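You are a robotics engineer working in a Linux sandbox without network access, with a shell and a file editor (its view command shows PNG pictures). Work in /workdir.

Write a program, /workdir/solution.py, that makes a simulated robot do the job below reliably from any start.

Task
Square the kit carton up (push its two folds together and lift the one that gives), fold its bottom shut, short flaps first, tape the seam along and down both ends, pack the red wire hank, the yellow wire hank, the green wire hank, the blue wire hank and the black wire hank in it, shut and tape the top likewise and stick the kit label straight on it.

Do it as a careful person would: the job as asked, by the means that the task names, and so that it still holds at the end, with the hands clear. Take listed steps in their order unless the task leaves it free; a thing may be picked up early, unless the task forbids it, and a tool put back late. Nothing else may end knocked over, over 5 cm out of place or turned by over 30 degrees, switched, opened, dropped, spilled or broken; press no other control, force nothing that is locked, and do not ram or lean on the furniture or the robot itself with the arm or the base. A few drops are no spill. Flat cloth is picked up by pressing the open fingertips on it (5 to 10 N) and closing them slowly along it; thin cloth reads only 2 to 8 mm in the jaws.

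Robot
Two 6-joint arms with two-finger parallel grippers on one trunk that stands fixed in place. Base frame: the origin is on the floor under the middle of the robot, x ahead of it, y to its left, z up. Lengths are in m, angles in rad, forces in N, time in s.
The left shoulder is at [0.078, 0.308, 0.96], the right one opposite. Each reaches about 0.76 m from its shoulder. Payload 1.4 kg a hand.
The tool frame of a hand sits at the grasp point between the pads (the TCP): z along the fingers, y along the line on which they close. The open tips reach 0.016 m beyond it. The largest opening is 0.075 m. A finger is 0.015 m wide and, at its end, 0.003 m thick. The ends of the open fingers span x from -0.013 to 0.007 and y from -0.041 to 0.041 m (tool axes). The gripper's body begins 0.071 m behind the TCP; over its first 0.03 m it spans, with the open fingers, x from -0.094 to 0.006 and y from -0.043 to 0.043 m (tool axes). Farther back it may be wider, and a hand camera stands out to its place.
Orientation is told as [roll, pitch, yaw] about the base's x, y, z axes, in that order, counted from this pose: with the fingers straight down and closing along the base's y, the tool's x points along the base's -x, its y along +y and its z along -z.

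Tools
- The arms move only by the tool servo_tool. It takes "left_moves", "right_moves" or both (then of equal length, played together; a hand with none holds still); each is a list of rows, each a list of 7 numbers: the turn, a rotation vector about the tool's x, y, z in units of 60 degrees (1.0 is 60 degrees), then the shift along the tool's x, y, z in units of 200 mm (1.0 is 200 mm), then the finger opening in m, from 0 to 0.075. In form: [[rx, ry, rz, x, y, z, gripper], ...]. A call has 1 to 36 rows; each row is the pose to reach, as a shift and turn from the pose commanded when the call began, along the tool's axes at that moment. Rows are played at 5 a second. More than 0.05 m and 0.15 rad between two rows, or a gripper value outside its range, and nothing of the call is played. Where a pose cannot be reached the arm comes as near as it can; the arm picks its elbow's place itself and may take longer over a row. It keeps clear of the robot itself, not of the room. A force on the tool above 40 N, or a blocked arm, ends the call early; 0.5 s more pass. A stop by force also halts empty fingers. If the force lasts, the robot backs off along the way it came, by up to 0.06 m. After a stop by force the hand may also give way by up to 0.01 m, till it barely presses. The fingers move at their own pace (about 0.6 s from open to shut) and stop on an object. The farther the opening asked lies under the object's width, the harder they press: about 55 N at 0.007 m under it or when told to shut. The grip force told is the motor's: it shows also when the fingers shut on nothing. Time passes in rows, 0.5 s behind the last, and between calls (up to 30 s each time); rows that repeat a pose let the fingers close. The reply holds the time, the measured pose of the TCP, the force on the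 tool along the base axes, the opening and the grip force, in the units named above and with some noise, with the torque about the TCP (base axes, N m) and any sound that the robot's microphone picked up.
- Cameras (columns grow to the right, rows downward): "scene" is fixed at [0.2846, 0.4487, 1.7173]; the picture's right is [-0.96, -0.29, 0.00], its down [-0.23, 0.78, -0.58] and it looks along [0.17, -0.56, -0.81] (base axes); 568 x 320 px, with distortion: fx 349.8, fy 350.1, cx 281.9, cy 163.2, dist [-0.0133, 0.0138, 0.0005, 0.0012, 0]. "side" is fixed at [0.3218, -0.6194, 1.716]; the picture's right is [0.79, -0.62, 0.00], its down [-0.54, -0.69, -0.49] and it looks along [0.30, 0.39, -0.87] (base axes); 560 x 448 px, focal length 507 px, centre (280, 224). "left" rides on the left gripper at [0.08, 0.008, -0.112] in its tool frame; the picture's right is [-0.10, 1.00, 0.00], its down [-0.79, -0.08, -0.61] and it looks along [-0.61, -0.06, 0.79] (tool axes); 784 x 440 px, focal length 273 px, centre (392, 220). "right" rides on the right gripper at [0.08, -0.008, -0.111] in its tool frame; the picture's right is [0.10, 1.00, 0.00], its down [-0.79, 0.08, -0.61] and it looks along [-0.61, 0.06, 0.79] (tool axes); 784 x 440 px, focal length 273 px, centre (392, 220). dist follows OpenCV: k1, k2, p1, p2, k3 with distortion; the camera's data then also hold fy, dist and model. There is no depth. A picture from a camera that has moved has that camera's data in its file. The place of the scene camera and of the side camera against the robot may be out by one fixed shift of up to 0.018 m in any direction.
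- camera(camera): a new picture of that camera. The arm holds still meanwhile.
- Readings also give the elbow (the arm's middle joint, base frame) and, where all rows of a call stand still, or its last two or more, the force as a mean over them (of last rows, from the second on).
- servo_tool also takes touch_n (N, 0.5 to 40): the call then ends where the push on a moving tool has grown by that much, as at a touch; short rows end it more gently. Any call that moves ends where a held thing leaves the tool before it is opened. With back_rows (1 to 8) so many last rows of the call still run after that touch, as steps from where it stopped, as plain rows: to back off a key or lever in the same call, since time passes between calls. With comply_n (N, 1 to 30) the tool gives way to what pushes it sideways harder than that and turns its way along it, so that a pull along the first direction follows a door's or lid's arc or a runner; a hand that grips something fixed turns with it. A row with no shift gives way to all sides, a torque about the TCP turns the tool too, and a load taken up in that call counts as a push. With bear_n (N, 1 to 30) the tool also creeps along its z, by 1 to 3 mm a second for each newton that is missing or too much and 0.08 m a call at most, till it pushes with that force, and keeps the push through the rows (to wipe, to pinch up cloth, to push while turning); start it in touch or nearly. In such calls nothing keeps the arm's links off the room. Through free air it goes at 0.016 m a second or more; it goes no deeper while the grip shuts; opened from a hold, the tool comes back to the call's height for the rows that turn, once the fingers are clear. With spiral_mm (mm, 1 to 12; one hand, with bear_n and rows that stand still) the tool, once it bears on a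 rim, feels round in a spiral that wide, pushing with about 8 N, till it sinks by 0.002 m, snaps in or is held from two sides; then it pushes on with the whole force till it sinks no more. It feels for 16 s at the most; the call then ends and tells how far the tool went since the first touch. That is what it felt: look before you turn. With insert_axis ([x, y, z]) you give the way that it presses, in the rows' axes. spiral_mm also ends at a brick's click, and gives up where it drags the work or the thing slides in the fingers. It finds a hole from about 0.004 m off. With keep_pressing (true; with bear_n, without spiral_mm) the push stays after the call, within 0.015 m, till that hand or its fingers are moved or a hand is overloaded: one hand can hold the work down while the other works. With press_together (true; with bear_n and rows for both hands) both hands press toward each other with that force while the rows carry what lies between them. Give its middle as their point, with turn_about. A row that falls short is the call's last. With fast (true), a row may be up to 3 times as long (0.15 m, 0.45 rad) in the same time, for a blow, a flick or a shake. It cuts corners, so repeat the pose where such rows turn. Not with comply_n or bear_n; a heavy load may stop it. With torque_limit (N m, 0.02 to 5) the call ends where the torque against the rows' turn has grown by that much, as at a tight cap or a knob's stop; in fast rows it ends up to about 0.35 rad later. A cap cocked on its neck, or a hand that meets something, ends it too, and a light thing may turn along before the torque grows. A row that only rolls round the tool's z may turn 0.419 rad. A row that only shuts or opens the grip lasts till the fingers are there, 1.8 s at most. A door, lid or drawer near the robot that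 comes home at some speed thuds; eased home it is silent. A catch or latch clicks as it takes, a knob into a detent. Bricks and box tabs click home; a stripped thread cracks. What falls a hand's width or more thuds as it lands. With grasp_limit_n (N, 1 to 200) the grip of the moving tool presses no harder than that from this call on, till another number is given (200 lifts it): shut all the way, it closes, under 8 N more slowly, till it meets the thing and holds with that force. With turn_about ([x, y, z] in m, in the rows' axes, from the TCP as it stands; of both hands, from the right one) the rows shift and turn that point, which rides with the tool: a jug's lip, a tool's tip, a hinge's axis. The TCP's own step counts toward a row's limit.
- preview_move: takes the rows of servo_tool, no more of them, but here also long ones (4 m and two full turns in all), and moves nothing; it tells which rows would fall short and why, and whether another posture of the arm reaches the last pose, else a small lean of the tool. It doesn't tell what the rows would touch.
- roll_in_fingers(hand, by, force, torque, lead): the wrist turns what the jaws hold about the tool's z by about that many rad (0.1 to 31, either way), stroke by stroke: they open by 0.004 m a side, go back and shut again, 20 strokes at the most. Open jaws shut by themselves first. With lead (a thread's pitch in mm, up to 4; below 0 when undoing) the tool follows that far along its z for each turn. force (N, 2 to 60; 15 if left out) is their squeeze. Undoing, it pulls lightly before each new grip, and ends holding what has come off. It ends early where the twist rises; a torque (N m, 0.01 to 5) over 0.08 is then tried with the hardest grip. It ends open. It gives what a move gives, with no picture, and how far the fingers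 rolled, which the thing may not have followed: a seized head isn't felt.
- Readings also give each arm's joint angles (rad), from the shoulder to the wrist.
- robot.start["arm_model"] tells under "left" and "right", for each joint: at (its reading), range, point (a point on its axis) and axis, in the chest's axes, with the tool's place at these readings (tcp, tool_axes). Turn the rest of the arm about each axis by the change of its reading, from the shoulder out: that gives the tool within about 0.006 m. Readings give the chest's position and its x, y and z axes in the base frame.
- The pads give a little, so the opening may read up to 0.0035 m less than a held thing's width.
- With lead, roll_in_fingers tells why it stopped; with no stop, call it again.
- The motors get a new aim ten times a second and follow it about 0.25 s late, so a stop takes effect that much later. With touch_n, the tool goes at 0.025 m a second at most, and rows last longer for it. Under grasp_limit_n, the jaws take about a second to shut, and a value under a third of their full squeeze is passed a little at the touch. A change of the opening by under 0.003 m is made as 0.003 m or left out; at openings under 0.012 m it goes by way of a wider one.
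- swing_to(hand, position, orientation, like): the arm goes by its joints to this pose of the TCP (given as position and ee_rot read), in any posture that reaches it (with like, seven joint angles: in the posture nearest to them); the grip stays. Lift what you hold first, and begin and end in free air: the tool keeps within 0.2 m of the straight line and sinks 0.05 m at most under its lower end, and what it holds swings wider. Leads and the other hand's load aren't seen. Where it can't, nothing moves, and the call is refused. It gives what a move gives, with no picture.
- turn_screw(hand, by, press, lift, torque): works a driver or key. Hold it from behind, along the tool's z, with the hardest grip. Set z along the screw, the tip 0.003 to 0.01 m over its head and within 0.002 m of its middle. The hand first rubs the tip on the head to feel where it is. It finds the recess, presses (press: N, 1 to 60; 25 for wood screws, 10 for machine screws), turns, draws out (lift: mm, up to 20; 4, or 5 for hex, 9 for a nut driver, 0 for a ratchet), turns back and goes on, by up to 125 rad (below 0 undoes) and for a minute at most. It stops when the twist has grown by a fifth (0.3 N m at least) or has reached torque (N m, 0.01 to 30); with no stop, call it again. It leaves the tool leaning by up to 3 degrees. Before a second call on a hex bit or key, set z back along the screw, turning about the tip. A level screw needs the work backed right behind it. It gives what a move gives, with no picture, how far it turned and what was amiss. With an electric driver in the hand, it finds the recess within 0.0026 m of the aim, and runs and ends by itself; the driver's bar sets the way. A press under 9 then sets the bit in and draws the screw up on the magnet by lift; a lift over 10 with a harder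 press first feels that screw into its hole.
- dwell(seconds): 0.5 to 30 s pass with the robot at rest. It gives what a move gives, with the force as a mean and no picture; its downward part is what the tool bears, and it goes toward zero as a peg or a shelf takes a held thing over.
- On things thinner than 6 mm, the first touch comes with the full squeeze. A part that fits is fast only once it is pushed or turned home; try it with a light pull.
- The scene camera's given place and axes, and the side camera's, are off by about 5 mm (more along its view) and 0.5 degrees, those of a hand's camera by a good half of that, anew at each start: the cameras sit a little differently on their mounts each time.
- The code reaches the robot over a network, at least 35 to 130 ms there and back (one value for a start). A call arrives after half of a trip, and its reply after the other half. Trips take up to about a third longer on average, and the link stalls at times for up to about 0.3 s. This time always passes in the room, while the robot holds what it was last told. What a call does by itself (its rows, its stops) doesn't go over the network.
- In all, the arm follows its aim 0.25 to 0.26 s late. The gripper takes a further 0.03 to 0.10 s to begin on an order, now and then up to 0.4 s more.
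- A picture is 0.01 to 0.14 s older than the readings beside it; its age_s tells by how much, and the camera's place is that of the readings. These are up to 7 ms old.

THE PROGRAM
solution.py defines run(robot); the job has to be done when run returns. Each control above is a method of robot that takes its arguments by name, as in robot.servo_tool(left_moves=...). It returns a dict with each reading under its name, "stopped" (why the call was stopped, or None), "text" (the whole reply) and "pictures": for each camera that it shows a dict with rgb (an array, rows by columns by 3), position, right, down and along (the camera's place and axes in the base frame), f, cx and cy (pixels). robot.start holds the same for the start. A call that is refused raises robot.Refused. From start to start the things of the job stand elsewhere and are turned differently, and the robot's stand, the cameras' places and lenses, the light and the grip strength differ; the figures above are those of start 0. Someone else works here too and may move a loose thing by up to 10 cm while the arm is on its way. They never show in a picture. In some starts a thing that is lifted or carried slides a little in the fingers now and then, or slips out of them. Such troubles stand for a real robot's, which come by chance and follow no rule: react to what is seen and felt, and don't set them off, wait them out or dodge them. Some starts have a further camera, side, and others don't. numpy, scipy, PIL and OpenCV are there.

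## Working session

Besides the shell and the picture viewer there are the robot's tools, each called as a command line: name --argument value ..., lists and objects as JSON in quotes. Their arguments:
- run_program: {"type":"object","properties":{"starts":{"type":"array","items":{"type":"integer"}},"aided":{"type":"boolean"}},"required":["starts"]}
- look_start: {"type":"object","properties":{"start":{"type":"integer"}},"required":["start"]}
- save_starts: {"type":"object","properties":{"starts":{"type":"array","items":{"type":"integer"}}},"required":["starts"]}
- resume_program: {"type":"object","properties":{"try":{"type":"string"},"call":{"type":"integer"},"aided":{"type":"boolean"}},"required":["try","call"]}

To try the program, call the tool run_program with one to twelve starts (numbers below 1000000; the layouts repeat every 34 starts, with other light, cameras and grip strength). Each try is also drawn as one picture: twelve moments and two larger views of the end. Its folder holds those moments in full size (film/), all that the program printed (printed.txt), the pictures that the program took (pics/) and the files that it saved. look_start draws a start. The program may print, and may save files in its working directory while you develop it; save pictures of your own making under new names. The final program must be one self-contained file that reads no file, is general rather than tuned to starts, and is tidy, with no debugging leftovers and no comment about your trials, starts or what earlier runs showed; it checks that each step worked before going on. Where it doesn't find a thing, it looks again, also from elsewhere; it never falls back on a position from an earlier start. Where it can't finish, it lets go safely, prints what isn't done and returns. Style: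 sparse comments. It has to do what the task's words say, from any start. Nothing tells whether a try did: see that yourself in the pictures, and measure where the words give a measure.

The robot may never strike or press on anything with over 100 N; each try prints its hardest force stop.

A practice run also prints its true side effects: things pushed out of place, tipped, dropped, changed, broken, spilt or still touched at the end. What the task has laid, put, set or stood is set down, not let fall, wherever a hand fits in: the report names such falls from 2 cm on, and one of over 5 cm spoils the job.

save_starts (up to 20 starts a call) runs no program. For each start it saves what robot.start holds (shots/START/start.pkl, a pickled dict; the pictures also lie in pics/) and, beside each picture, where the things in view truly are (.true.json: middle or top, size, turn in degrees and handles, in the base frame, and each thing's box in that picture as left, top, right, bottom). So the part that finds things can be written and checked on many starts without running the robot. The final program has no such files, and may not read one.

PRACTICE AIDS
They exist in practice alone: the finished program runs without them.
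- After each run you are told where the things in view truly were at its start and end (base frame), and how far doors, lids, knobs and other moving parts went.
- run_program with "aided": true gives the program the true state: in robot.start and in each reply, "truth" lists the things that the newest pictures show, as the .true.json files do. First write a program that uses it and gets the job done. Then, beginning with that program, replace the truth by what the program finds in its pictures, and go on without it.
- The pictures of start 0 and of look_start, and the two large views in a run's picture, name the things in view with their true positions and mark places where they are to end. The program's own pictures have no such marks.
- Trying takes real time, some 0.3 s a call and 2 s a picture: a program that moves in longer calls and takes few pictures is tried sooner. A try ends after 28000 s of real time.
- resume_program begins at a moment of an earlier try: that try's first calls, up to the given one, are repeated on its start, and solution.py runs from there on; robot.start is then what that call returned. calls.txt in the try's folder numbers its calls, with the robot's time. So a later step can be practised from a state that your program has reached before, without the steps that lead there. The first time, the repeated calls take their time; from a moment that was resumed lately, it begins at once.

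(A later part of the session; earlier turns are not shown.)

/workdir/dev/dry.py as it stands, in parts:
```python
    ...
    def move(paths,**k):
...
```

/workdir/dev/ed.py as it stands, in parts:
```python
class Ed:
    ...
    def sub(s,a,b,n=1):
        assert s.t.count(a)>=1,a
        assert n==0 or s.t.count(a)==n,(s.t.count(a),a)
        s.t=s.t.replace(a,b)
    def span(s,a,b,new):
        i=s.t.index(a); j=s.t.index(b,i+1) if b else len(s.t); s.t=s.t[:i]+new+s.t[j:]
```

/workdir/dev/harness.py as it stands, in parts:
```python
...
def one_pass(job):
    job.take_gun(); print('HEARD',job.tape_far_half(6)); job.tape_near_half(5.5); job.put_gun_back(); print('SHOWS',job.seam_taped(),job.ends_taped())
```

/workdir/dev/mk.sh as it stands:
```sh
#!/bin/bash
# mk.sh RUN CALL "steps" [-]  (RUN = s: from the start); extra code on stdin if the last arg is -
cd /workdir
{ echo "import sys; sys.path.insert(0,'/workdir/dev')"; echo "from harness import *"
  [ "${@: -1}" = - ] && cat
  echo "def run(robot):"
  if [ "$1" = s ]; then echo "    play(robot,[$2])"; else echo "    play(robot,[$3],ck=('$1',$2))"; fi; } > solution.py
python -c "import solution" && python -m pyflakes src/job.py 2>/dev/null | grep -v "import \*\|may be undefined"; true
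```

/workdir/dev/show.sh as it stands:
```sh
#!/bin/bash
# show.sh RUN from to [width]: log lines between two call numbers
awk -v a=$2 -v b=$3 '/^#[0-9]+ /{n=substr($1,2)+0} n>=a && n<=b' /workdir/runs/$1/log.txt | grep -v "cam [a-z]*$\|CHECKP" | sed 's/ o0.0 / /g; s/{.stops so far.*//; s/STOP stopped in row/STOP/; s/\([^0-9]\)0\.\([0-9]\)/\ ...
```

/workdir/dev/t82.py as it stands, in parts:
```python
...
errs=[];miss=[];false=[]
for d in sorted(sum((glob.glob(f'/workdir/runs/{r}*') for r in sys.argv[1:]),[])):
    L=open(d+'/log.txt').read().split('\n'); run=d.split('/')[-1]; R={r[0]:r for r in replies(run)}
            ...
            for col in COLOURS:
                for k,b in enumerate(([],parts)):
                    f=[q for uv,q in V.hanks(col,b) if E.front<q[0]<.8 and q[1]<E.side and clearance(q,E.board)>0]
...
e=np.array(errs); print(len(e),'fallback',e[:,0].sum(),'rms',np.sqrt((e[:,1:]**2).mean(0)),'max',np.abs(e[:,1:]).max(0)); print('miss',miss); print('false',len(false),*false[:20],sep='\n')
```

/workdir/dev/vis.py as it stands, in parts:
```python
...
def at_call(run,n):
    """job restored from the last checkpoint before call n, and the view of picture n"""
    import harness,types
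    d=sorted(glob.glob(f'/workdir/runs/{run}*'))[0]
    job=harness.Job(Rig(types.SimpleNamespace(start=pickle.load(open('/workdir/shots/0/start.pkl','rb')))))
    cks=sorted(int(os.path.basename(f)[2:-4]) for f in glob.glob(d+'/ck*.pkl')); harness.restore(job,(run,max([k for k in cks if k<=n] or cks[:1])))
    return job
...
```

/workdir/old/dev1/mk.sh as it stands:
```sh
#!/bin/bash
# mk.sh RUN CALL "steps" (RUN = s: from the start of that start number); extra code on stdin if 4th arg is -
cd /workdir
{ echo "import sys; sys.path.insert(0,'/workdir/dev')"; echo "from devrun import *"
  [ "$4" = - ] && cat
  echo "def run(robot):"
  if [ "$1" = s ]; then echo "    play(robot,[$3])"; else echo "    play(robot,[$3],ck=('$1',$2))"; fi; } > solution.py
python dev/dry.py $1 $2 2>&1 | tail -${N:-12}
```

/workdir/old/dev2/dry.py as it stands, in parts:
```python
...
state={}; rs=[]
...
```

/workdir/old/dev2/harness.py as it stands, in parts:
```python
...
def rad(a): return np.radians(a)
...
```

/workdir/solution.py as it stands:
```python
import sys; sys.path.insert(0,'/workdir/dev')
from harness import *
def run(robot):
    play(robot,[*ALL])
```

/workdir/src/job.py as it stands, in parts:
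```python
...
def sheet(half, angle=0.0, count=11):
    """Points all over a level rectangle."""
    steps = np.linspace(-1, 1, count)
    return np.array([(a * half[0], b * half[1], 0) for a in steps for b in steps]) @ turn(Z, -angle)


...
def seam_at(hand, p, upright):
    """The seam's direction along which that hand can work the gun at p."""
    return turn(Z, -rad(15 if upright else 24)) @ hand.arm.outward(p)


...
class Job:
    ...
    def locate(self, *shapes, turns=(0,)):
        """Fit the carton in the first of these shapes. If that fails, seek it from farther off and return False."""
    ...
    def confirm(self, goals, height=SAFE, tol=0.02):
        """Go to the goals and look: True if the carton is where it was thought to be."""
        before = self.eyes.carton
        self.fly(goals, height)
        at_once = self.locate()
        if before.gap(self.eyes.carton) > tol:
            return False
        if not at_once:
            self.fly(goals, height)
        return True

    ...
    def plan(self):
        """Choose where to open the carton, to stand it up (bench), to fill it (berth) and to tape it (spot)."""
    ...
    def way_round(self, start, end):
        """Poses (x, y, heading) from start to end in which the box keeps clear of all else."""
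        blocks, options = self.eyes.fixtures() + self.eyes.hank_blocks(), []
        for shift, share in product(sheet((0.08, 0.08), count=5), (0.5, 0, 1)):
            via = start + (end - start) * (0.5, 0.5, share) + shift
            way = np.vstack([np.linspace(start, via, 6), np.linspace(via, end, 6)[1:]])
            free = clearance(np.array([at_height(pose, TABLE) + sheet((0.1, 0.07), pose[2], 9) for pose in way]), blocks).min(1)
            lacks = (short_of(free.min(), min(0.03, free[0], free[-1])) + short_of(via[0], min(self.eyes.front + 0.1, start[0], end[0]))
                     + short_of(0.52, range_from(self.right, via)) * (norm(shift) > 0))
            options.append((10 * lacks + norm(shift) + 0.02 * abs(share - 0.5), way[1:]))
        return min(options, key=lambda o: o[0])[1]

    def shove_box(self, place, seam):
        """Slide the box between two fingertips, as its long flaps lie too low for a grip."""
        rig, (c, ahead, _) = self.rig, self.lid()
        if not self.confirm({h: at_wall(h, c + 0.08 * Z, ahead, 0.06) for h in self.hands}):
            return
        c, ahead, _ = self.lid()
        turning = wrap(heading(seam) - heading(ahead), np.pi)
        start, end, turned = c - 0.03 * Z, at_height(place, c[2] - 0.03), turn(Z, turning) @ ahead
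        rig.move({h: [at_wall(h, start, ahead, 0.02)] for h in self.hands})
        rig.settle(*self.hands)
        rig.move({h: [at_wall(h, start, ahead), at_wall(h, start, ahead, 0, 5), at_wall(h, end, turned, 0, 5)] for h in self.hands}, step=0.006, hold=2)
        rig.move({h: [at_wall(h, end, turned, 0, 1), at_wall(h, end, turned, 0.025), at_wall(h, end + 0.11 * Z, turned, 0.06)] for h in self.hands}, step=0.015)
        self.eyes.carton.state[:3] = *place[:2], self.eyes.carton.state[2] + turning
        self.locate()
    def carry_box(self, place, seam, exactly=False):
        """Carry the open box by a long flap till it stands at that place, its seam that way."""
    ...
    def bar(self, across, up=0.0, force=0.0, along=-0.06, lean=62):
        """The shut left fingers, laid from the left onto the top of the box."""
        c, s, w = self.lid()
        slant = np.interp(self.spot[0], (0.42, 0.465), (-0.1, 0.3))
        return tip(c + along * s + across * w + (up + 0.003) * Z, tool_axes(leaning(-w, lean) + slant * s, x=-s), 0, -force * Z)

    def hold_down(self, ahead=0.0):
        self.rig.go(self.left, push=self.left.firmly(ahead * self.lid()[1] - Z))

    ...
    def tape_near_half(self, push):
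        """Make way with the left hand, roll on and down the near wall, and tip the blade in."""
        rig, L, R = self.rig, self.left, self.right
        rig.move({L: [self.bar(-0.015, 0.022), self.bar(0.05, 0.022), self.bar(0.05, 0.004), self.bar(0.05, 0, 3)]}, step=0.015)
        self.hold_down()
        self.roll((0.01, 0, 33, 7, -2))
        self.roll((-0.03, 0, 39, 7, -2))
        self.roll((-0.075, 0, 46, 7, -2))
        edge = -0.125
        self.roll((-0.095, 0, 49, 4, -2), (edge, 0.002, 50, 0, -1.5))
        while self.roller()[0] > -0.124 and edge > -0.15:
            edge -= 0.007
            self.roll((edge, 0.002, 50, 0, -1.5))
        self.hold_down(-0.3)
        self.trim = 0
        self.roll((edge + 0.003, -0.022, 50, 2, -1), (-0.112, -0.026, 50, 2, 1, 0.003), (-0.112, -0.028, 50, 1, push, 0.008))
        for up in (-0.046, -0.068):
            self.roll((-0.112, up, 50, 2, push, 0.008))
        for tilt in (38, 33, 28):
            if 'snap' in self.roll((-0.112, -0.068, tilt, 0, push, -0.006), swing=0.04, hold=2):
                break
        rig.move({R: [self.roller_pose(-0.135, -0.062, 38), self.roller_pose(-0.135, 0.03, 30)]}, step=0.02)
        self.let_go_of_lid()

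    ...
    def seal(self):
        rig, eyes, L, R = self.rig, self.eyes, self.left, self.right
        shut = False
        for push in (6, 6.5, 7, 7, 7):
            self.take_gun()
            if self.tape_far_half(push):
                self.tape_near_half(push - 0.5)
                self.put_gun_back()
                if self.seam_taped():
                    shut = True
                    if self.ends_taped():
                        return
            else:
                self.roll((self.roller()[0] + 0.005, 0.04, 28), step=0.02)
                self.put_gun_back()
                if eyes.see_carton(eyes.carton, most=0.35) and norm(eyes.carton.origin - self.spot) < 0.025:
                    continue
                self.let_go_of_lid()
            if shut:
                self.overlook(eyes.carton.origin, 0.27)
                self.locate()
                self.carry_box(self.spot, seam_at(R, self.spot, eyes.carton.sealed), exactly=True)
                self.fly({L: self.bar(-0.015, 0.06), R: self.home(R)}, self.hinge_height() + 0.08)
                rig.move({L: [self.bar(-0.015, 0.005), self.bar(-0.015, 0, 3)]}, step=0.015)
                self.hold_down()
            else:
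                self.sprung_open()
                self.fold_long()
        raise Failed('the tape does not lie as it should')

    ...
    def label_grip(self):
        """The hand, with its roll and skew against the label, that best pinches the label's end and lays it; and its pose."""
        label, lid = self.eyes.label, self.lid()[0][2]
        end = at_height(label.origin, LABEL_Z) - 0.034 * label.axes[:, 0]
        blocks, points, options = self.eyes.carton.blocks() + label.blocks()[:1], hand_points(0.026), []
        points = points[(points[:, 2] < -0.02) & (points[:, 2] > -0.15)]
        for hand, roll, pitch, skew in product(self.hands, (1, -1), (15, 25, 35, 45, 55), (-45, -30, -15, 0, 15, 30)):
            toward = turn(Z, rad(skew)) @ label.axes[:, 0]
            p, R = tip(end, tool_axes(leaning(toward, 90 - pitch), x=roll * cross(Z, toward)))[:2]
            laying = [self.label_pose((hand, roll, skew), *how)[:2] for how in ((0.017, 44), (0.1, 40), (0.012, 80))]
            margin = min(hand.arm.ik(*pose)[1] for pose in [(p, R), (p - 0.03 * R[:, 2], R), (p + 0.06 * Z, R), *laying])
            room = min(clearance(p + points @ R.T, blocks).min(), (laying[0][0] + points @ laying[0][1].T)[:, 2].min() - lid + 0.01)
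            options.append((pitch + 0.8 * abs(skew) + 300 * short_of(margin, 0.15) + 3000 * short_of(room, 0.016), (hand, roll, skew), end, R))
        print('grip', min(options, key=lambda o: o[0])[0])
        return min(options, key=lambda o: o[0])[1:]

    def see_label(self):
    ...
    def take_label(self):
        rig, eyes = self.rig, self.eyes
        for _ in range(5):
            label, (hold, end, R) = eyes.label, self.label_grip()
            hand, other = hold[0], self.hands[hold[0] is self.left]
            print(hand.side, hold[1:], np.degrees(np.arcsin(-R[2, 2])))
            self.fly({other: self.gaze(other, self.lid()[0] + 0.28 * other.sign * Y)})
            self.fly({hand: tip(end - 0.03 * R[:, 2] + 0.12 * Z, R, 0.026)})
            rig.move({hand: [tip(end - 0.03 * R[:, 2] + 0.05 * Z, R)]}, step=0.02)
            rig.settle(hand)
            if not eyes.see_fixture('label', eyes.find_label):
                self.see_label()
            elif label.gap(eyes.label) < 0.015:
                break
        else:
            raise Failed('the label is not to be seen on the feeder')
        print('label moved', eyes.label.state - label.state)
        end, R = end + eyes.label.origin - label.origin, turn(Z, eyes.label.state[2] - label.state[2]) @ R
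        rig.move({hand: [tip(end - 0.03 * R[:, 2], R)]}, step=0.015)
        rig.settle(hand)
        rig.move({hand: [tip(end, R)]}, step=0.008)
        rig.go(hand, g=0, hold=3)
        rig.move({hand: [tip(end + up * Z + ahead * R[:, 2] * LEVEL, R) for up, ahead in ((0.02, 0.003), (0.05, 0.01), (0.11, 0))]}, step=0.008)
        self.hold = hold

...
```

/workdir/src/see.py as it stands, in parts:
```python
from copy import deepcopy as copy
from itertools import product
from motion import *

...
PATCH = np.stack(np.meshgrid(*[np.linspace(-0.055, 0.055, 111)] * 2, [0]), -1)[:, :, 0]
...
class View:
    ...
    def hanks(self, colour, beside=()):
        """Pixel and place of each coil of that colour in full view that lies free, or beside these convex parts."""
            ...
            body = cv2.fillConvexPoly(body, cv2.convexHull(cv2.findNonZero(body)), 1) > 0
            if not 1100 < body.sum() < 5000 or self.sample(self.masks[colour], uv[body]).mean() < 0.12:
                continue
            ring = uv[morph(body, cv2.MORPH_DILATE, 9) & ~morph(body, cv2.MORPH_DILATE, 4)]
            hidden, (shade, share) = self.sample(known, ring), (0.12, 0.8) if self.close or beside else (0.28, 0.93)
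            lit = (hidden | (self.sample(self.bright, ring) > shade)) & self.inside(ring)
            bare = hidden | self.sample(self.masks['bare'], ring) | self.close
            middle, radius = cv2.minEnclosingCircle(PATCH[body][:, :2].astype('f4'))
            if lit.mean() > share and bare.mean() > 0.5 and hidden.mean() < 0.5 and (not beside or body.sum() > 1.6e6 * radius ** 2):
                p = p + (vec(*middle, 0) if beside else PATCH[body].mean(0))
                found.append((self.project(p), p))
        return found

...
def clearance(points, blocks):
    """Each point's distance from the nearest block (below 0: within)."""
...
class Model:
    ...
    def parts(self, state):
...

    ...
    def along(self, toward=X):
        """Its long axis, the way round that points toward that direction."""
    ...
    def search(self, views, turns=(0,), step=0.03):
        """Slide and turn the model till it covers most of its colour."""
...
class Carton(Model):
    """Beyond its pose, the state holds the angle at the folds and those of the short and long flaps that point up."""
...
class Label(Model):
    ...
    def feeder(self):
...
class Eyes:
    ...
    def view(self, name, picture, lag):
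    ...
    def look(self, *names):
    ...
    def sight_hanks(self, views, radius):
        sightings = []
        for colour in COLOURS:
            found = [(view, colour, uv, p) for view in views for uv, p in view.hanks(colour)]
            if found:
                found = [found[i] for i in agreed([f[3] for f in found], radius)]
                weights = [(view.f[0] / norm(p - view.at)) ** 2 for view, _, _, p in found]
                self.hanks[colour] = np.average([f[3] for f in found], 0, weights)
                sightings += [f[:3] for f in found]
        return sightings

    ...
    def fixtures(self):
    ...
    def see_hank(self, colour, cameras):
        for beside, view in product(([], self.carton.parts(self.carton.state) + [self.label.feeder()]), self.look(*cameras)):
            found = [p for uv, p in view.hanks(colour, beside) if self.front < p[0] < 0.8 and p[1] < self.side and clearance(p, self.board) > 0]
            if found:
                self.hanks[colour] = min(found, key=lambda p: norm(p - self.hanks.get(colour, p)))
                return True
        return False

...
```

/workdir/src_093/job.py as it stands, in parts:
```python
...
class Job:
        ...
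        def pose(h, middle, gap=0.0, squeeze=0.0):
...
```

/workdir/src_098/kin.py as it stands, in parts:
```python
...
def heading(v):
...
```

```bash
cd /workdir/dev; python - <<'E'
from ed import Ed
with Ed('see.py') as e:
    e.span("        for beside, view in product(","            if found:",'''        for view in self.look(*cameras):
            found = [p for uv, p in view.hanks(colour, self.carton.parts(self.carton.state) + [self.label.feeder()])
                     if self.front < p[0] < 0.8 and p[1] < self.side and clearance(p, self.board) > 0]
''')
    e.sub("from itertools import product\n","")
    e.sub("(not beside or body.sum() > 1.6e6 * radius ** 2):","body.sum() > 1.5e6 * radius ** 2:")
    e.sub("p = p + (vec(*middle, 0) if beside else PATCH[body].mean(0))","p = p + (vec(*middle, 0) if hidden.mean() > 0.1 else PATCH[body].mean(0))")
E
sed -i 's/enumerate((\[\],parts))/enumerate((parts,))/' t82.py; python t82.py 099 > ../out/x1 & python t82.py 098 > ../out/x2; wait; cat ../out/x1 ../out/x2 | tr '\n' ' '; echo; ./show.sh 099_start70 418 446 190 | grep -v "^roller\|^Carton" | sed 's/ e\[[^]]*\]\[[^]]*\]//g'
```

```text
87 fallback 0.0 rms [4.836 5.105] max [16.715 11.642] miss [] false 1 ('9968', 58, 'black', 0, array([ 0.681, -0.201])) 73 fallback 0.0 rms [6.488 5.372] max [13.214 15.9  ] miss [] false 3 ('9868', 85, 'black', 0, array([ 0.671, -0.192])) ('9868', 85, 'black', 0, array([ 0.621, -0.26 ])) ('9876', 39, 'black', 0, array([ 0.585, -0.326])) 
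slid [1 4] [-.1   -.026  .024] 39.354
#420 tape_far_half:706  R[.566 -.111 .987] F[-15 4 -6]
#421 hold_down:586  L[.407 -.138 .843] F[-4 6 11]
#422 roll:697  R[.539 -.115 .994] F[-7 4 -8]  | C[.437, -.064, .787] yaw9.0 tilt90
#423 roll:697  R[.527 -.114 1.026] F[19 -2 -1] <rip>  | C[.434, -.063, .787] yaw10.0 tilt90
#424 roll:697  R[.474 -.13 1.065] F[14 -1 -1]
#425 roll:697  R[.469 -.125 1.049] F[10 -4 5] <snap, rip>  | FTF=90
#426 roll:697  R[.409 -.131 1.046] F[8 -1 6] <rip, rip>
#427 tape_near_half:725  L[.364 -.079 .845] F[-1 2 8] <rip>
#428 hold_down:586  L[.363 -.079 .843] F[-1 -1 11]
#429 roll:697  R[.363 -.142 1.041] F[7 0 5] <rip>
#430 roll:697  R[.305 -.151 1.032] F[6 -0 5] <rip, rip>
#431 roll:697  R[.241 -.16 1.016] F[6 1 6] <rip>  | C[.435, -.061, .787] yaw9.0 tilt90
#432 roll:697  R[.179 -.172 1.006] F[3 2 -5] <rip>
#433 hold_down:586  L[.362 -.08 .844] F[1 -2 9]
#434 roll:697  R[.2 -.161 .979] F[-1 -8 -1] <rip>  | C[.433, -.05, .787] yaw16.0 tilt90
#435 roll:697  R[.2 -.159 .958] F[-7 -4 2] <rip>
#436 roll:697  R[.201 -.156 .936] F[-6 -6 2] <rip, snap, rip>
#437 roll:697  R[.239 -.164 .965] F[-9 6 -7] <snap>  | C[.429, -.034, .787] yaw27.0 tilt90
#438 tape_near_half:743  R[.235 -.15 1.074] F[-4 1 -11]
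#439 let_go_of_lid:608  L[.35 .044 .972] F[-1 -1 -4]
#440 put_gun_back:669  R[.496 -.511 .884] F[1 -1 -0]
#441 put_gun_back:671  R[.494 -.51 .783] F[0 0 0]
#442 put_gun_back:672  R[.499 -.507 .787] F[-0 -1 -10]
#443 put_gun_back:673  R[.499 -.506 .765] F[0 -1 1]
#444 put_gun_back:676  R[.496 -.504 .763] F[-1 -1 -1]
#445 put_gun_back:677  R[.496 -.504 .763] F[-0 -1 -0] o.0598
#446 put_gun_back:678  R[.5 -.506 .895] F[-0 0 -4] o.0598
```

```bash
cd /workdir/dev; cat > t83.py <<'E'
from vis import *
import re
for d in sorted(sum((glob.glob(f'/workdir/runs/{r}*') for r in sys.argv[1:]),[])):
    o=d.split('/')[-1][1:].replace('_start','.'); cur=None; a=None
    for l in open(d+'/log.txt'):
        m=re.search(r'C\[(\S+), (\S+), (\S+)\] yaw(\S+)',l)
        if m: cur=vec(*map(float,m.groups()))
        if 'tape_far_half' in l and ' R[' in l: a=cur
        if 'let_go_of_lid' in l and a is not None: o+=f"  {'T' if cur[2]<.8 else 'B'}{a[3]:.0f}>{cur[3]:.0f}"; a=None
    print(o)
E
python t83.py 098 099; ./show.sh 099_start85 628 650 190 | grep -v "^roller\|^Carton" | sed 's/ e\[[^]]*\]\[[^]]*\]//g'
```

```text
98.68  B173>171  B174>169
98.69  B179>179  B179>-178  B179>152  B180>153
98.70  B178>178  T8>13  T2>1
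98.71  B176>176  T5>16
98.72  B178>-180  T7>9
98.73  B177>176  B179>-179  T7>-3  T9>10  T10>14  T9>13
98.74  B178>178  T-173>-172
98.75  B178>176  B179>-180  T8>16
98.76  B175>175  T6>20
98.77  B-180>-178  T8>9
98.78  B167>167  B167>167  B167>174  T-4>-4
98.79
99.68  B172>-168  B171>-158  T3>29  T1>41  T5>52
99.69  B179>179  T9>19
99.70  B178>-167  T7>27  T8>42
99.73  B178>-166  T7>32  T9>42
99.80  B180>-169  T8>28
99.81  B179>-173
99.82  B177>-167  T5>26
99.83  B-179>-172
99.84  B180>-166  T8>31
99.85  B179>-169  T9>30  T10>40  T9>56
99.86  B-173>-172  T16>23
99.87  B180>-170  T12>31  T8>35  T13>46  T7>37  T10>45
#628 roll:697  R[.331 -.153 1.025] F[6 -1 4] <rip>
#629 roll:697  R[.266 -.164 1.012] F[6 -1 5] <rip, rip>
#630 roll:697  R[.207 -.173 1.008] F[6 1 -2]
#631 hold_down:586  L[.382 -.077 .842] F[0 0 11]
#632 roll:697  R[.234 -.168 .979] F[-1 -6 -2] <rip>  | C[.45, -.039, .787] yaw25.0 tilt90
#633 roll:697  R[.239 -.167 .968] F[-6 -6 5] <rip>  | C[.445, -.028, .787] yaw34.0 tilt90
#634 roll:697  R[.244 -.163 .955] F[-6 -9 6]  | C[.442, -.014, .787] yaw44.0 tilt90
#635 roll:697  R[.279 -.165 .982] F[-11 -0 -5]  | C[.442, -.009, .787] yaw47.0 tilt90
#636 roll:697  R[.297 -.161 .993] F[-12 -3 -3]  | C[.439, -.005, .787] yaw51.0 tilt90
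#637 roll:697  R[.314 -.158 1 ] F[-12 -2 -2]  | C[.434, .0, .787] yaw56.0 tilt90
#638 tape_near_half:743  R[.262 -.154 1.072] F[-5 1 -10] <snap>
#639 let_go_of_lid:608  L[.367 .047 .974] F[-3 0 -5]
#640 put_gun_back:669  R[.489 -.642 .882] F[1 -1 -1]
#641 put_gun_back:671  R[.486 -.64 .781] F[-1 -2 -0]
#642 put_gun_back:672  R[.487 -.641 .782] F[-8 9 -3]
#643 put_gun_back:672  R[.487 -.641 .785] F[-11 10 -2]
#644 put_gun_back:673  R[.489 -.643 .765] F[0 -1 1]
#645 put_gun_back:676  R[.488 -.643 .764] F[-2 2 2]
#646 put_gun_back:677  R[.488 -.643 .765] F[-0 0 0] o.0597
#647 put_gun_back:678  R[.487 -.641 .889] F[-1 0 -4] o.0597
#648 fly:111  L[.346 .037 1.058] F[-4 6 -5] R[.302 -.196 .936] F[8 2 3] o.0747
```

```bash
cd /workdir/dev; grep -A1 "^grip" ../runs/09[89]*/log.txt | grep -v "^--" | sed 's/.*runs.0//; s/_start/./; s/.log.txt//' | paste - - | awk '{print $1,$2,$3,$4,$5,$6}' | tr '\n' ';'; echo; ./show.sh 099_start86 534 546 190| grep -v fly; cat > t84.py <<'E'
from vis import *
import harness,job as jm
jm.print=lambda *a:G.append(a[1]); 
W={}
for d in sorted(glob.glob('/workdir/runs/0[6-9]*')):
    s=int(d.split('start')[-1])%34 if 'start' in d and d.split('start')[-1].isdigit() else None
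    ck=sorted(int(os.path.basename(f)[2:-4]) for f in glob.glob(d+'/ck*.pkl'))
    if s is not None and ck and ck[0]<30: W[s]=os.path.basename(d),ck[0]
for s,(r,n) in sorted(W.items()):
    try: J=at_call(r,n); jm.print=lambda *a:0; J.plan(); jm.print=lambda *a:G.append(a[1])
    except Exception as e: continue
    o=[]
    for dx,dy,a in ((0,0,0),(0,0,15),(-.04,0,0),(0,-.05,0),(-.04,-.05,0),(-.04,.05,0)):
        G=[]; c=J.spot+vec(dx,dy,0); J.eyes.carton=Carton('upright',c,heading(jm.seam_at(J.right,J.spot,True))+rad(a),sealed=True); J.eyes.carton.state[4:]=np.pi/2
        h,e,R=J.label_grip(); o.append(f"{h[0].side[0]}{np.degrees(np.arcsin(-R[2,2])):.0f}:{G[0]:.0f}")
    print(s,J.spot[:2],round(J.eyes.front,2),J.eyes.label.state[:2].round(2),round(np.degrees(J.eyes.label.state[2])),*o)
E
python t84.py
```

```text
98.71:grip 80.079 98.71-right (-1, -30) 35.0;98.72:grip 35.0 98.72-right (-1, 0) 35.0;98.74:grip 35.0 98.74-right (-1, 0) 35.0;98.74:grip 35.342 98.74-right (-1, 0) 35.0;98.75:grip 15.0 98.75-right (1, 0) 15.0;98.76:grip 27.0 98.76-right (-1, 15) 15.0;98.77:grip 39.0 98.77-left (1, -30) 15.0;98.78:grip 15.0 98.78-right (-1, 0) 15.0;99.68:grip 115.609 99.68-right (1, 0) 55.0;99.68:grip 130.158 99.68-right (1, 0) 55.0;99.68:grip 132.036 99.68-right (1, 0) 55.0;99.70:grip 45.253 99.70-left (1, -30) 15.0;99.73:grip 28.489 99.73-right (-1, 0) 15.0;99.80:grip 46.546 99.80-left (1, -15) 15.0;99.82:grip 27.0 99.82-right (1, -15) 15.0;99.84:grip 58.034 99.84-right (-1, 0) 35.0;99.85:grip 39.0 99.85-left (1, -30) 15.0;99.86:grip 35.0 99.86-right (1, 0) 35.0;
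#535 take_label:951  R[.565 -.15 .888] F[0 1 5] o.0261 e[0 -3 -4][0 0 -1]
#536 take_label:952  R[.565 -.147 .89 ] F[7 2 -4] o.0261 e[0 0 -1][0 0 0]
Label  [ .638 -.147] [7] 51 [.06 .02]
label moved [ .001 -.005 -.002]
#541 take_label:961  R[.565 -.153 .84 ] F[0 2 4] o.0261 e[-1 -1 -2][0 0 0]
#542 take_label:963  R[.591 -.148 .824] F[-9 -2 4] o.0261 e[0 1 0][0 0 0]
#543 take_label:964  R[.594 -.147 .833] F[-12 -2 6] o.0003 e[3 3 8][1 -1 1] STOP 1 (right hand): force at 40 N (the readings are from after the stop); the commanded pose is now the measured 
#544 take_label:965  R[.589 -.15 .926] F[-0 -0 -6] o.0003 e[-2 -1 -9][-1 1 0]
#545 lay_label:972  R[.417 -.104 .952] F[8 3 -1] o.0003 e[0 0 -4][0 1 0]
#546 lay_label:972 swing_to R[.417 -.106 .952] F[5 2 1] o.0003 e[0 -1 -5][0 1 0]
0 [ 0.46 -0.17] 0.35 [ 0.63 -0.06] 18 r35:47 r25:78 r35:50 r35:35 r35:35 r55:64
1 [ 0.48 -0.13] 0.25 [0.56 0.18] 0 r15:26 r15:26 r15:26 r15:26 r15:26 r15:26
2 [ 0.46 -0.13] 0.3 [0.62 0.12] 7 r15:15 r15:15 r15:15 r15:15 r15:15 l15:27
3 [ 0.47 -0.15] 0.35 [ 0.63 -0.01] 24 r35:47 r35:64 r35:47 r35:35 r35:35 r55:63
4 [ 0.47 -0.14] 0.29 [ 0.62 -0.01] -1 r35:35 r35:35 r35:35 r15:15 r15:21 r35:66
5 [ 0.46 -0.14] 0.24 [0.58 0.06] -8 r15:15 r15:15 r15:15 r15:15 r15:15 l15:27
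6 [ 0.45 -0.14] 0.3 [0.62 0.03] 25 r35:35 r35:47 r35:35 r15:27 r15:15 r45:49
7 [ 0.47 -0.13] 0.3 [0.54 0.25] 14 r15:15 r15:15 r15:15 r15:15 r15:15 r15:15
8 [ 0.49 -0.15] 0.24 [0.58 0.04] -26 r15:27 r15:27 r15:27 r15:27 r15:27 l15:29
9 [ 0.47 -0.13] 0.3 [0.59 0.09] -24 r15:37 r15:37 l15:27 r15:37 r15:37 l15:27
10 [ 0.48 -0.22] 0.2 [ 0.51 -0.07] -9 r15:15 r15:15 r15:27 r15:15 r15:15 r15:32
11 [ 0.47 -0.13] 0.2 [0.54 0.05] -8 r15:15 r15:15 r15:15 r15:15 r15:15 r15:27
12 [ 0.47 -0.13] 0.2 [0.52 0.21] -34 l15:46 l15:62 l15:46 r15:112 l15:71 l25:25
13 [ 0.46 -0.13] 0.3 [0.64 0.02] 27 r35:47 r55:55 r45:45 r35:35 r15:26 r45:45
14 [ 0.48 -0.15] 0.25 [0.59 0.06] 9 r15:15 r15:15 r15:15 r15:15 r15:15 r35:35
15 [ 0.46 -0.11] 0.2 [0.51 0.07] 0 r15:15 r15:15 r25:25 r15:15 r15:15 r35:35
16 [ 0.47 -0.13] 0.29 [0.6  0.03] 4 r35:35 r15:27 r35:35 r15:15 r15:15 r35:37
17 [ 0.47 -0.13] 0.35 [0.7  0.05] -19 l15:27 l15:39 l15:27 r15:27 r15:27 l15:27
18 [ 0.44 -0.08] 0.3 [ 0.64 -0.14] 7 r35:43 r35:35 r35:35 r25:89 r55:55 r15:31
19 [ 0.48 -0.13] 0.29 [0.6  0.13] -7 r15:27 r15:27 r15:27 r15:27 r15:27 l15:27
20 [ 0.47 -0.13] 0.24 [0.59 0.14] -6 r15:27 r15:27 r15:27 r15:27 r15:27 l15:15
21 [ 0.44 -0.07] 0.25 [0.58 0.21] -16 l25:27 l25:37 l25:25 l25:37 l25:37 l25:25
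22 [ 0.46 -0.13] 0.35 [0.71 0.1 ] 26 r15:15 r15:15 r15:15 r15:15 r15:15 r15:15
24 [ 0.48 -0.14] 0.3 [0.63 0.01] 6 r35:35 r35:35 r35:35 r15:15 r15:27 r35:63
25 [ 0.47 -0.13] 0.29 [0.6  0.27] -25 l15:44 l15:73 l15:27 l15:135 l15:81 l15:20
26 [ 0.44 -0.07] 0.2 [0.52 0.06] -10 r35:35 r15:15 r35:35 r15:15 r15:15 l15:58
30 [ 0.47 -0.14] 0.2 [0.55 0.11] -1 r15:15 r15:15 r15:15 r15:15 r15:15 r15:15
32 [ 0.5  -0.22] 0.25 [ 0.58 -0.04] -28 r15:15 r15:15 r15:15 r15:15 r15:15 r15:15
```

```bash
cd /workdir/dev; python - <<'E'
from ed import Ed
with Ed('job.py') as e:
    e.sub('''        self.hold_down(-0.3)
''','''        rig.move({L: [self.bar(0.05, 0.02), self.bar(0, 0.02, along=-0.02), self.bar(0, 0.004, along=-0.02), self.bar(0, 0, 3, -0.02)]}, step=0.015)
        self.hold_down(-0.3)
''')
    e.sub("self.tape_near_half(push - 0.5)","self.tape_near_half(push - 1)")
    e.sub('''"""The hand, with its roll and skew against the label, that best pinches the label's end and lays it; and its pose."""''',
          '''"""The least awkward pinch at the label's end: how awkward, the hand with its roll and skew, and its pose."""''')
    e.sub("        print('grip', min(options, key=lambda o: o[0])[0])\n        return min(options, key=lambda o: o[0])[1:]\n",
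'''        return min(options, key=lambda o: o[0])

    def make_room(self):
        """Shove the box aside if it keeps the hands from the label."""
        eyes, box, seam = self.eyes, self.eyes.carton, seam_at(self.right, self.spot, True)
        options = [(self.label_grip()[0] - 21, box.origin, box.along())]
        for place in self.spot + np.array([(0, 0, 0), (0, -0.05, 0), (-0.04, 0.05, 0)]):
            if place[0] > eyes.front + 0.09 and clearance(place + sheet((0.1, 0.07), heading(seam)), eyes.fixtures()).min() > 0.015:
                eyes.carton = copy(box)
                eyes.carton.state[:3] = *place[:2], heading(seam)
                options.append((self.label_grip()[0], place, seam))
        eyes.carton = box
        print('grip', [round(o[0]) for o in options])
        self.carry_box(*min(options, key=lambda o: o[0])[1:], exactly=True)
''')
    e.sub("label, (hold, end, R) = eyes.label, self.label_grip()","label, (_, hold, end, R) = eyes.label, self.label_grip()")
    e.sub("                self.locate()\n                self.take_label()","                self.locate()\n                self.make_room()\n                self.take_label()")
E
sed -i 's/tape_near_half(5.5)/tape_near_half(5)/' harness.py; bash dd.sh | sed 's/Fsqueeze_open:[0-9]*r=[0-9]* //g' | head -40; grep -n "def tape_near_half" -A28 ../src/job.py | grep -n "" | cut -c1-60 | sed -n '12,24p'
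```

```text
0  fold_pair:534r1/0 Btape_near_half:738r=9 Btape_near_half:740r=8
1   Btape_near_half:740r=10 Btape_near_half:738r=9
2   Btape_near_half:740r=10 Btape_near_half:738r=9
3  fold_pair:534r1/0 Btape_near_half:740r=10 Btape_near_half:738r=9
4   Btape_near_half:740r=10 Btape_near_half:738r=9
5   Btape_near_half:740r=10 Btape_near_half:738r=9
6   Btape_near_half:740r=10 Btape_near_half:738r=9
7   Btape_near_half:740r=10 Btape_near_half:738r=9
8   Btape_near_half:740r=10 Btape_near_half:738r=9
9   Btape_near_half:740r=10 Btape_near_half:738r=9
10   Btape_near_half:740r=9 Bfold_pair:543l=4 Btape_near_half:738r=9
11   Btape_near_half:740r=10 Btape_near_half:738r=9
12   Btape_near_half:740r=10 Btape_near_half:738r=9
13   Btape_near_half:740r=10 Btape_near_half:738r=9
14   Btape_near_half:740r=10 Btape_near_half:738r=9
15   Ftake_hank:246l=1 Ftake_hank:248l=1 Btape_near_half:740r=10 Btape_near_half:738r=9
16   Btape_near_half:740r=10 Btape_near_half:738r=9
17  put_in:882l1/0 put_in:886l1/0 fold_pair:534r1/25 fold_pair:539r1/0 Btape_near_half:740r=10 Btape_near_half:738r=9
18   Btape_near_half:740r=9 Btape_near_half:738r=9
19   Btape_near_half:740r=10 Btape_near_half:738r=9
20   Btape_near_half:740r=10 Btape_near_half:738r=9
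21   Btape_near_half:740r=9 Btape_near_half:738r=9
22  put_in:882l1/0 put_in:886l1/0 fold_pair:534r1/0 Btape_near_half:740r=10 Btape_near_half:738r=9
23   Btape_near_half:740r=10 Btape_near_half:738r=9
24   Btape_near_half:740r=10 Btape_near_half:738r=9
25   Btape_near_half:740r=10 Btape_near_half:738r=9
26   Fbreak_creases:401l=0 Fbreak_creases:406l=-5 Btape_near_half:740r=9 Btape_near_half:738r=9
27   Btape_near_half:738r=11 Btape_near_half:740r=12
28   Btape_near_half:740r=10 Btape_near_half:738r=9
29   Btape_near_half:740r=10 Btape_near_half:738r=9
30   Btape_near_half:740r=10 Btape_near_half:738r=9
31   Btape_near_half:738r=12
32   Btape_near_half:740r=9 Btape_near_half:738r=9
33   Btape_near_half:740r=10 Btape_near_half:738r=9
12:733-            edge -= 0.007
13:734-            self.roll((edge, 0.002, 50, 0, -1.5))
14:735-        rig.move({L: [self.bar(0.05, 0.02), self.bar(
15:736-        self.hold_down(-0.3)
16:737-        self.trim = 0
17:738-        self.roll((edge + 0.003, -0.022, 50, 2, -1), 
18:739-        for up in (-0.046, -0.068):
19:740-            self.roll((-0.112, up, 50, 2, push, 0.008
20:741-        for tilt in (38, 33, 28):
21:742-            if 'snap' in self.roll((-0.112, -0.068, t
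22:743-                break
23:744-        rig.move({R: [self.roller_pose(-0.135, -0.062
24:745-        self.let_go_of_lid()
```

```bash
cd /workdir; rm -rf src_100; cp -r src src_100; dev/mk.sh s "*ALL"
```

```text
(no output)
```

run_program --starts '[88,89,90,91,92,93,94,95,96,97,98,99]' --aided true

```text
start 88: the program ran to its end; ended at 757 s after 516 calls; force stops 0; side effects: none; picture: runs/100_start88/film.png
truly, at the start (base frame, m): kit carton middle [0.497, -0.131, 0.742], turned -83.0 degrees; wire hank middle [0.654, -0.028, 0.753], turned -131.0 degrees; kit carton inside top [0.458, -0.136, 0.813], turned -83.0 degrees; wire hank middle [0.385, 0.316, 0.753], turned -86.0 degrees; wire hank middle [0.45, 0.219, 0.753], turned 1.0 degrees; wire hank middle [0.305, -0.012, 0.753], turned -103.0 degrees; wire hank middle [0.444, 0.095, 0.753], turned 32.0 degrees; kit label middle [0.598, 0.135, 0.815], turned -96.0 degrees; kit carton left bottom flap middle [0.416, -0.111, 0.748], turned to 0.0 degrees (shut 90.0, open 0.0); kit carton front bottom flap middle [0.416, -0.142, 0.742], turned to 0.0 degrees (shut 90.0, open 0.0); kit carton left wall middle [0.493, -0.102, 0.748], turned to 2.0 degrees (shut 90.0, open 0.0); kit carton back bottom flap middle [0.434, -0.281, 0.751], turned to 0.0 degrees (shut 90.0, open 0.0); kit carton left top flap middle [0.57, -0.092, 0.748], turned to 0.0 degrees (shut 90.0, open 0.0); kit carton back wall middle [0.515, -0.27, 0.751], turned to 178.0 degrees (shut 90.0, open 0.0); kit carton front top flap middle [0.578, -0.121, 0.742], turned to 0.0 degrees (shut 90.0, open 0.0); kit carton back top flap middle [0.595, -0.26, 0.751], turned to 0.0 degrees (shut 90.0, open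 0.0)
truly, at the end (base frame, m): kit carton middle [0.458, -0.085, 0.787], turned 6.0 degrees; kit label middle [0.469, -0.192, 0.835], turned -84.0 degrees; kit carton left top flap middle [0.401, -0.163, 0.829], turned to 90.0 degrees (shut 90.0, open 0.0); kit carton left wall middle [0.365, -0.167, 0.787], turned to 89.1 degrees (shut 90.0, open 0.0); kit carton back top flap middle [0.471, -0.192, 0.833], turned to 90.3 degrees (shut 90.0, open 0.0); kit carton back wall middle [0.475, -0.228, 0.787], turned to 90.9 degrees (shut 90.0, open 0.0); kit carton front top flap middle [0.462, -0.12, 0.833], turned to 90.2 degrees (shut 90.0, open 0.0); kit carton right top flap middle [0.533, -0.15, 0.827], turned to 93.8 degrees (shut 90.0, open 0.0); kit carton right wall middle [0.568, -0.146, 0.787], turned to 89.1 degrees (shut 90.0, open 0.0); red tape gun middle [0.462, -0.531, 0.769], turned 6.0 degrees; label feeder middle [0.636, 0.131, 0.777], turned -96.0 degrees
truly, parts that move: kit carton left bottom flap turns from 90 (shut) to 0 (open) degrees: 0 at the start, 0 to 156.1 on the way, 89.9 at the end; kit carton front bottom flap turns from 90 (shut) to 0 (open) degrees: 0 at the start, -1.5 to 90.5 on the way, 90 at the end; kit carton left wall turns from 90 (shut) to 0 (open) degrees: 2 at the start, 2 to 99.9 on the way, 89.1 at the end; kit carton back bottom flap turns from 90 (shut) to 0 (open) degrees: 0 at the start, -23.4 to 90.6 on the way, 90 at the end; kit carton left top flap turns from 90 (shut) to 0 (open) degrees: 0 at the start, 0 to 147 on the way, 90 at the end; kit carton back wall turns from 90 (shut) to 0 (open) degrees: 178 at the start, 45 to 178 on the way, 90.9 at the end; kit carton front top flap turns from 90 (shut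) to 0 (open) degrees: 0 at the start, -0.5 to 90.5 on the way, 90.2 at the end; kit carton back top flap turns from 90 (shut) to 0 (open) degrees: 0 at the start, -2.6 to 90.6 on the way, 90.3 at the end

start 89: the program ran to its end; ended at 806 s after 527 calls; force stops 0; side effects: none; picture: runs/100_start89/film.png
truly, at the start (base frame, m): kit carton middle [0.354, -0.106, 0.742], turned -87.0 degrees; wire hank middle [0.318, 0.046, 0.753], turned 94.0 degrees; kit carton inside top [0.314, -0.107, 0.813], turned -87.0 degrees; wire hank middle [0.358, 0.347, 0.753], turned -122.0 degrees; wire hank middle [0.463, 0.288, 0.753], turned 72.0 degrees; wire hank middle [0.494, 0.128, 0.753], turned -35.0 degrees; wire hank middle [0.372, 0.215, 0.753], turned 45.0 degrees; kit label middle [0.588, 0.215, 0.815], turned -107.0 degrees; kit carton left bottom flap middle [0.275, -0.079, 0.748], turned to 0.0 degrees (shut 90.0, open 0.0); kit carton front bottom flap middle [0.273, -0.109, 0.742], turned to 0.0 degrees (shut 90.0, open 0.0); kit carton left wall middle [0.353, -0.075, 0.748], turned to 2.0 degrees (shut 90.0, open 0.0); kit carton left top flap middle [0.43, -0.072, 0.748], turned to 0.0 degrees (shut 90.0, open 0.0); kit carton front top flap middle [0.435, -0.102, 0.742], turned to 0.0 degrees (shut 90.0, open 0.0); kit carton back bottom flap middle [0.279, -0.249, 0.751], turned to 0.0 degrees (shut 90.0, open 0.0); kit carton back wall middle [0.36, -0.245, 0.751], turned to 178.0 degrees (shut 90.0, open 0.0); label feeder middle [0.625, 0.204, 0.777], turned -107.0 degrees
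truly, at the end (base frame, m): kit carton middle [0.442, -0.145, 0.787], turned -150.0 degrees; kit label middle [0.391, -0.053, 0.835], turned -58.0 degrees; kit carton right top flap middle [0.35, -0.117, 0.827], turned to 92.9 degrees (shut 90.0, open 0.0); kit carton right wall middle [0.319, -0.134, 0.787], turned to 90.4 degrees (shut 90.0, open 0.0); kit carton front top flap middle [0.424, -0.115, 0.833], turned to 90.5 degrees (shut 90.0, open 0.0); kit carton back top flap middle [0.389, -0.052, 0.833], turned to 90.5 degrees (shut 90.0, open 0.0); kit carton left top flap middle [0.464, -0.049, 0.828], turned to 92.2 degrees (shut 90.0, open 0.0); kit carton back wall middle [0.371, -0.021, 0.787], turned to 89.6 degrees (shut 90.0, open 0.0); kit carton left wall middle [0.494, -0.032, 0.787], turned to 90.4 degrees (shut 90.0, open 0.0); label feeder middle [0.625, 0.204, 0.777], turned -107.0 degrees; red tape gun middle [0.561, -0.483, 0.769], turned -1.0 degrees
truly, parts that move: kit carton left bottom flap turns from 90 (shut) to 0 (open) degrees: 0 at the start, 0 to 159.3 on the way, 89.9 at the end; kit carton front bottom flap turns from 90 (shut) to 0 (open) degrees: 0 at the start, -1.7 to 90.6 on the way, 90.3 at the end; kit carton left wall turns from 90 (shut) to 0 (open) degrees: 2 at the start, 2 to 99.3 on the way, 90.4 at the end; kit carton left top flap turns from 90 (shut) to 0 (open) degrees: 0 at the start, 0 to 155 on the way, 92.2 at the end; kit carton front top flap turns from 90 (shut) to 0 (open) degrees: 0 at the start, -3.2 to 90.6 on the way, 90.5 at the end; kit carton back bottom flap turns from 90 (shut) to 0 (open) degrees: 0 at the start, -23.4 to 90.7 on the way, 90.1 at the end; kit carton back wall turns from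 90 (shut) to 0 (open) degrees: 178 at the start, 45 to 178 on the way, 89.6 at the end; kit carton back top flap turns from 90 (shut) to 0 (open) degrees: 0 at the start, 0 to 90.6 on the way, 90.5 at the end

start 90: the program ran to its end; ended at 802 s after 529 calls; force stops 0; side effects: none; picture: runs/100_start90/film.png
truly, at the start (base frame, m): kit carton middle [0.55, -0.164, 0.742], turned -120.0 degrees; wire hank middle [0.506, 0.321, 0.753], turned -136.0 degrees; kit carton inside top [0.515, -0.143, 0.813], turned -120.0 degrees; wire hank middle [0.717, -0.043, 0.753], turned -18.0 degrees; wire hank middle [0.426, 0.216, 0.753], turned -47.0 degrees; wire hank middle [0.563, 0.128, 0.753], turned 73.0 degrees; wire hank middle [0.456, 0.11, 0.753], turned -6.0 degrees; kit label middle [0.716, 0.1, 0.815], turned -62.0 degrees; kit carton back bottom flap middle [0.409, -0.243, 0.751], turned to 0.0 degrees (shut 90.0, open 0.0); kit carton front bottom flap middle [0.48, -0.122, 0.742], turned to 0.0 degrees (shut 90.0, open 0.0); kit carton right bottom flap middle [0.397, -0.271, 0.744], turned to -0.0 degrees (shut 90.0, open 0.0); kit carton left bottom flap middle [0.498, -0.098, 0.748], turned to 0.0 degrees (shut 90.0, open 0.0); kit carton back wall middle [0.479, -0.284, 0.751], turned to 178.0 degrees (shut 90.0, open 0.0); kit carton right wall middle [0.463, -0.31, 0.744], turned to 2.0 degrees (shut 90.0, open 0.0); kit carton left wall middle [0.565, -0.138, 0.748], turned to 2.0 degrees (shut 90.0, open 0.0); kit carton back top flap middle [0.549, -0.325, 0.751], turned to 0.0 degrees (shut 90.0, open 0.0)
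truly, at the end (base frame, m): kit carton middle [0.444, -0.073, 0.787], turned 8.0 degrees; kit label middle [0.455, -0.18, 0.835], turned -82.0 degrees; kit carton left top flap middle [0.385, -0.155, 0.827], turned to 93.5 degrees (shut 90.0, open 0.0); kit carton back top flap middle [0.452, -0.181, 0.833], turned to 90.3 degrees (shut 90.0, open 0.0); kit carton left wall middle [0.349, -0.158, 0.787], turned to 92.5 degrees (shut 90.0, open 0.0); kit carton back wall middle [0.457, -0.216, 0.787], turned to 87.5 degrees (shut 90.0, open 0.0); kit carton front top flap middle [0.449, -0.109, 0.833], turned to 90.4 degrees (shut 90.0, open 0.0); kit carton right top flap middle [0.516, -0.134, 0.827], turned to 93.3 degrees (shut 90.0, open 0.0); kit carton right wall middle [0.551, -0.131, 0.787], turned to 92.5 degrees (shut 90.0, open 0.0); red tape gun middle [0.553, -0.526, 0.769], turned 32.0 degrees
truly, parts that move: kit carton back bottom flap turns from 90 (shut) to 0 (open) degrees: 0 at the start, -22.8 to 90.7 on the way, 90 at the end; kit carton front bottom flap turns from 90 (shut) to 0 (open) degrees: 0 at the start, 0 to 90.5 on the way, 90 at the end; kit carton right bottom flap turns from 90 (shut) to 0 (open) degrees: -0 at the start, -0 to 157.9 on the way, 89.9 at the end; kit carton left bottom flap turns from 90 (shut) to 0 (open) degrees: 0 at the start, 0 to 158.2 on the way, 89.9 at the end; kit carton back wall turns from 90 (shut) to 0 (open) degrees: 178 at the start, 45 to 178 on the way, 87.5 at the end; kit carton right wall turns from 90 (shut) to 0 (open) degrees: 2 at the start, 2 to 135 on the way, 92.5 at the end; kit carton left wall turns from 90 (shut) to 0 (open) degrees: 2 at the start, 2 to 99.9 on the way, 92.5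 at the end; kit carton back top flap turns from 90 (shut) to 0 (open) degrees: 0 at the start, -3.1 to 90.5 on the way, 90.3 at the end

start 91: the program ran to its end; ended at 1287 s after 877 calls; force stops 0; side effects: none; picture: runs/100_start91/film.png
truly, at the start (base frame, m): kit carton middle [0.42, -0.23, 0.742], turned -88.0 degrees; wire hank middle [0.277, -0.055, 0.753], turned 171.0 degrees; kit carton inside top [0.38, -0.231, 0.813], turned -88.0 degrees; wire hank middle [0.603, -0.13, 0.753], turned -57.0 degrees; wire hank middle [0.347, 0.134, 0.753], turned -177.0 degrees; wire hank middle [0.356, -0.037, 0.753], turned -20.0 degrees; wire hank middle [0.471, 0.144, 0.753], turned -9.0 degrees; kit label middle [0.569, 0.071, 0.815], turned -96.0 degrees; kit carton left bottom flap middle [0.341, -0.203, 0.748], turned to 0.0 degrees (shut 90.0, open 0.0); kit carton front bottom flap middle [0.338, -0.233, 0.742], turned to 0.0 degrees (shut 90.0, open 0.0); kit carton left wall middle [0.419, -0.2, 0.748], turned to 2.0 degrees (shut 90.0, open 0.0); kit carton back bottom flap middle [0.344, -0.373, 0.751], turned to 0.0 degrees (shut 90.0, open 0.0); tote middle [0.468, 0.597, 0.782], turned -90.0 degrees; kit carton left top flap middle [0.496, -0.197, 0.748], turned to 0.0 degrees (shut 90.0, open 0.0); kit carton front top flap middle [0.501, -0.226, 0.742], turned to 0.0 degrees (shut 90.0, open 0.0); kit carton back wall middle [0.425, -0.369, 0.751], turned to 178.0 degrees (shut 90.0, open 0.0)
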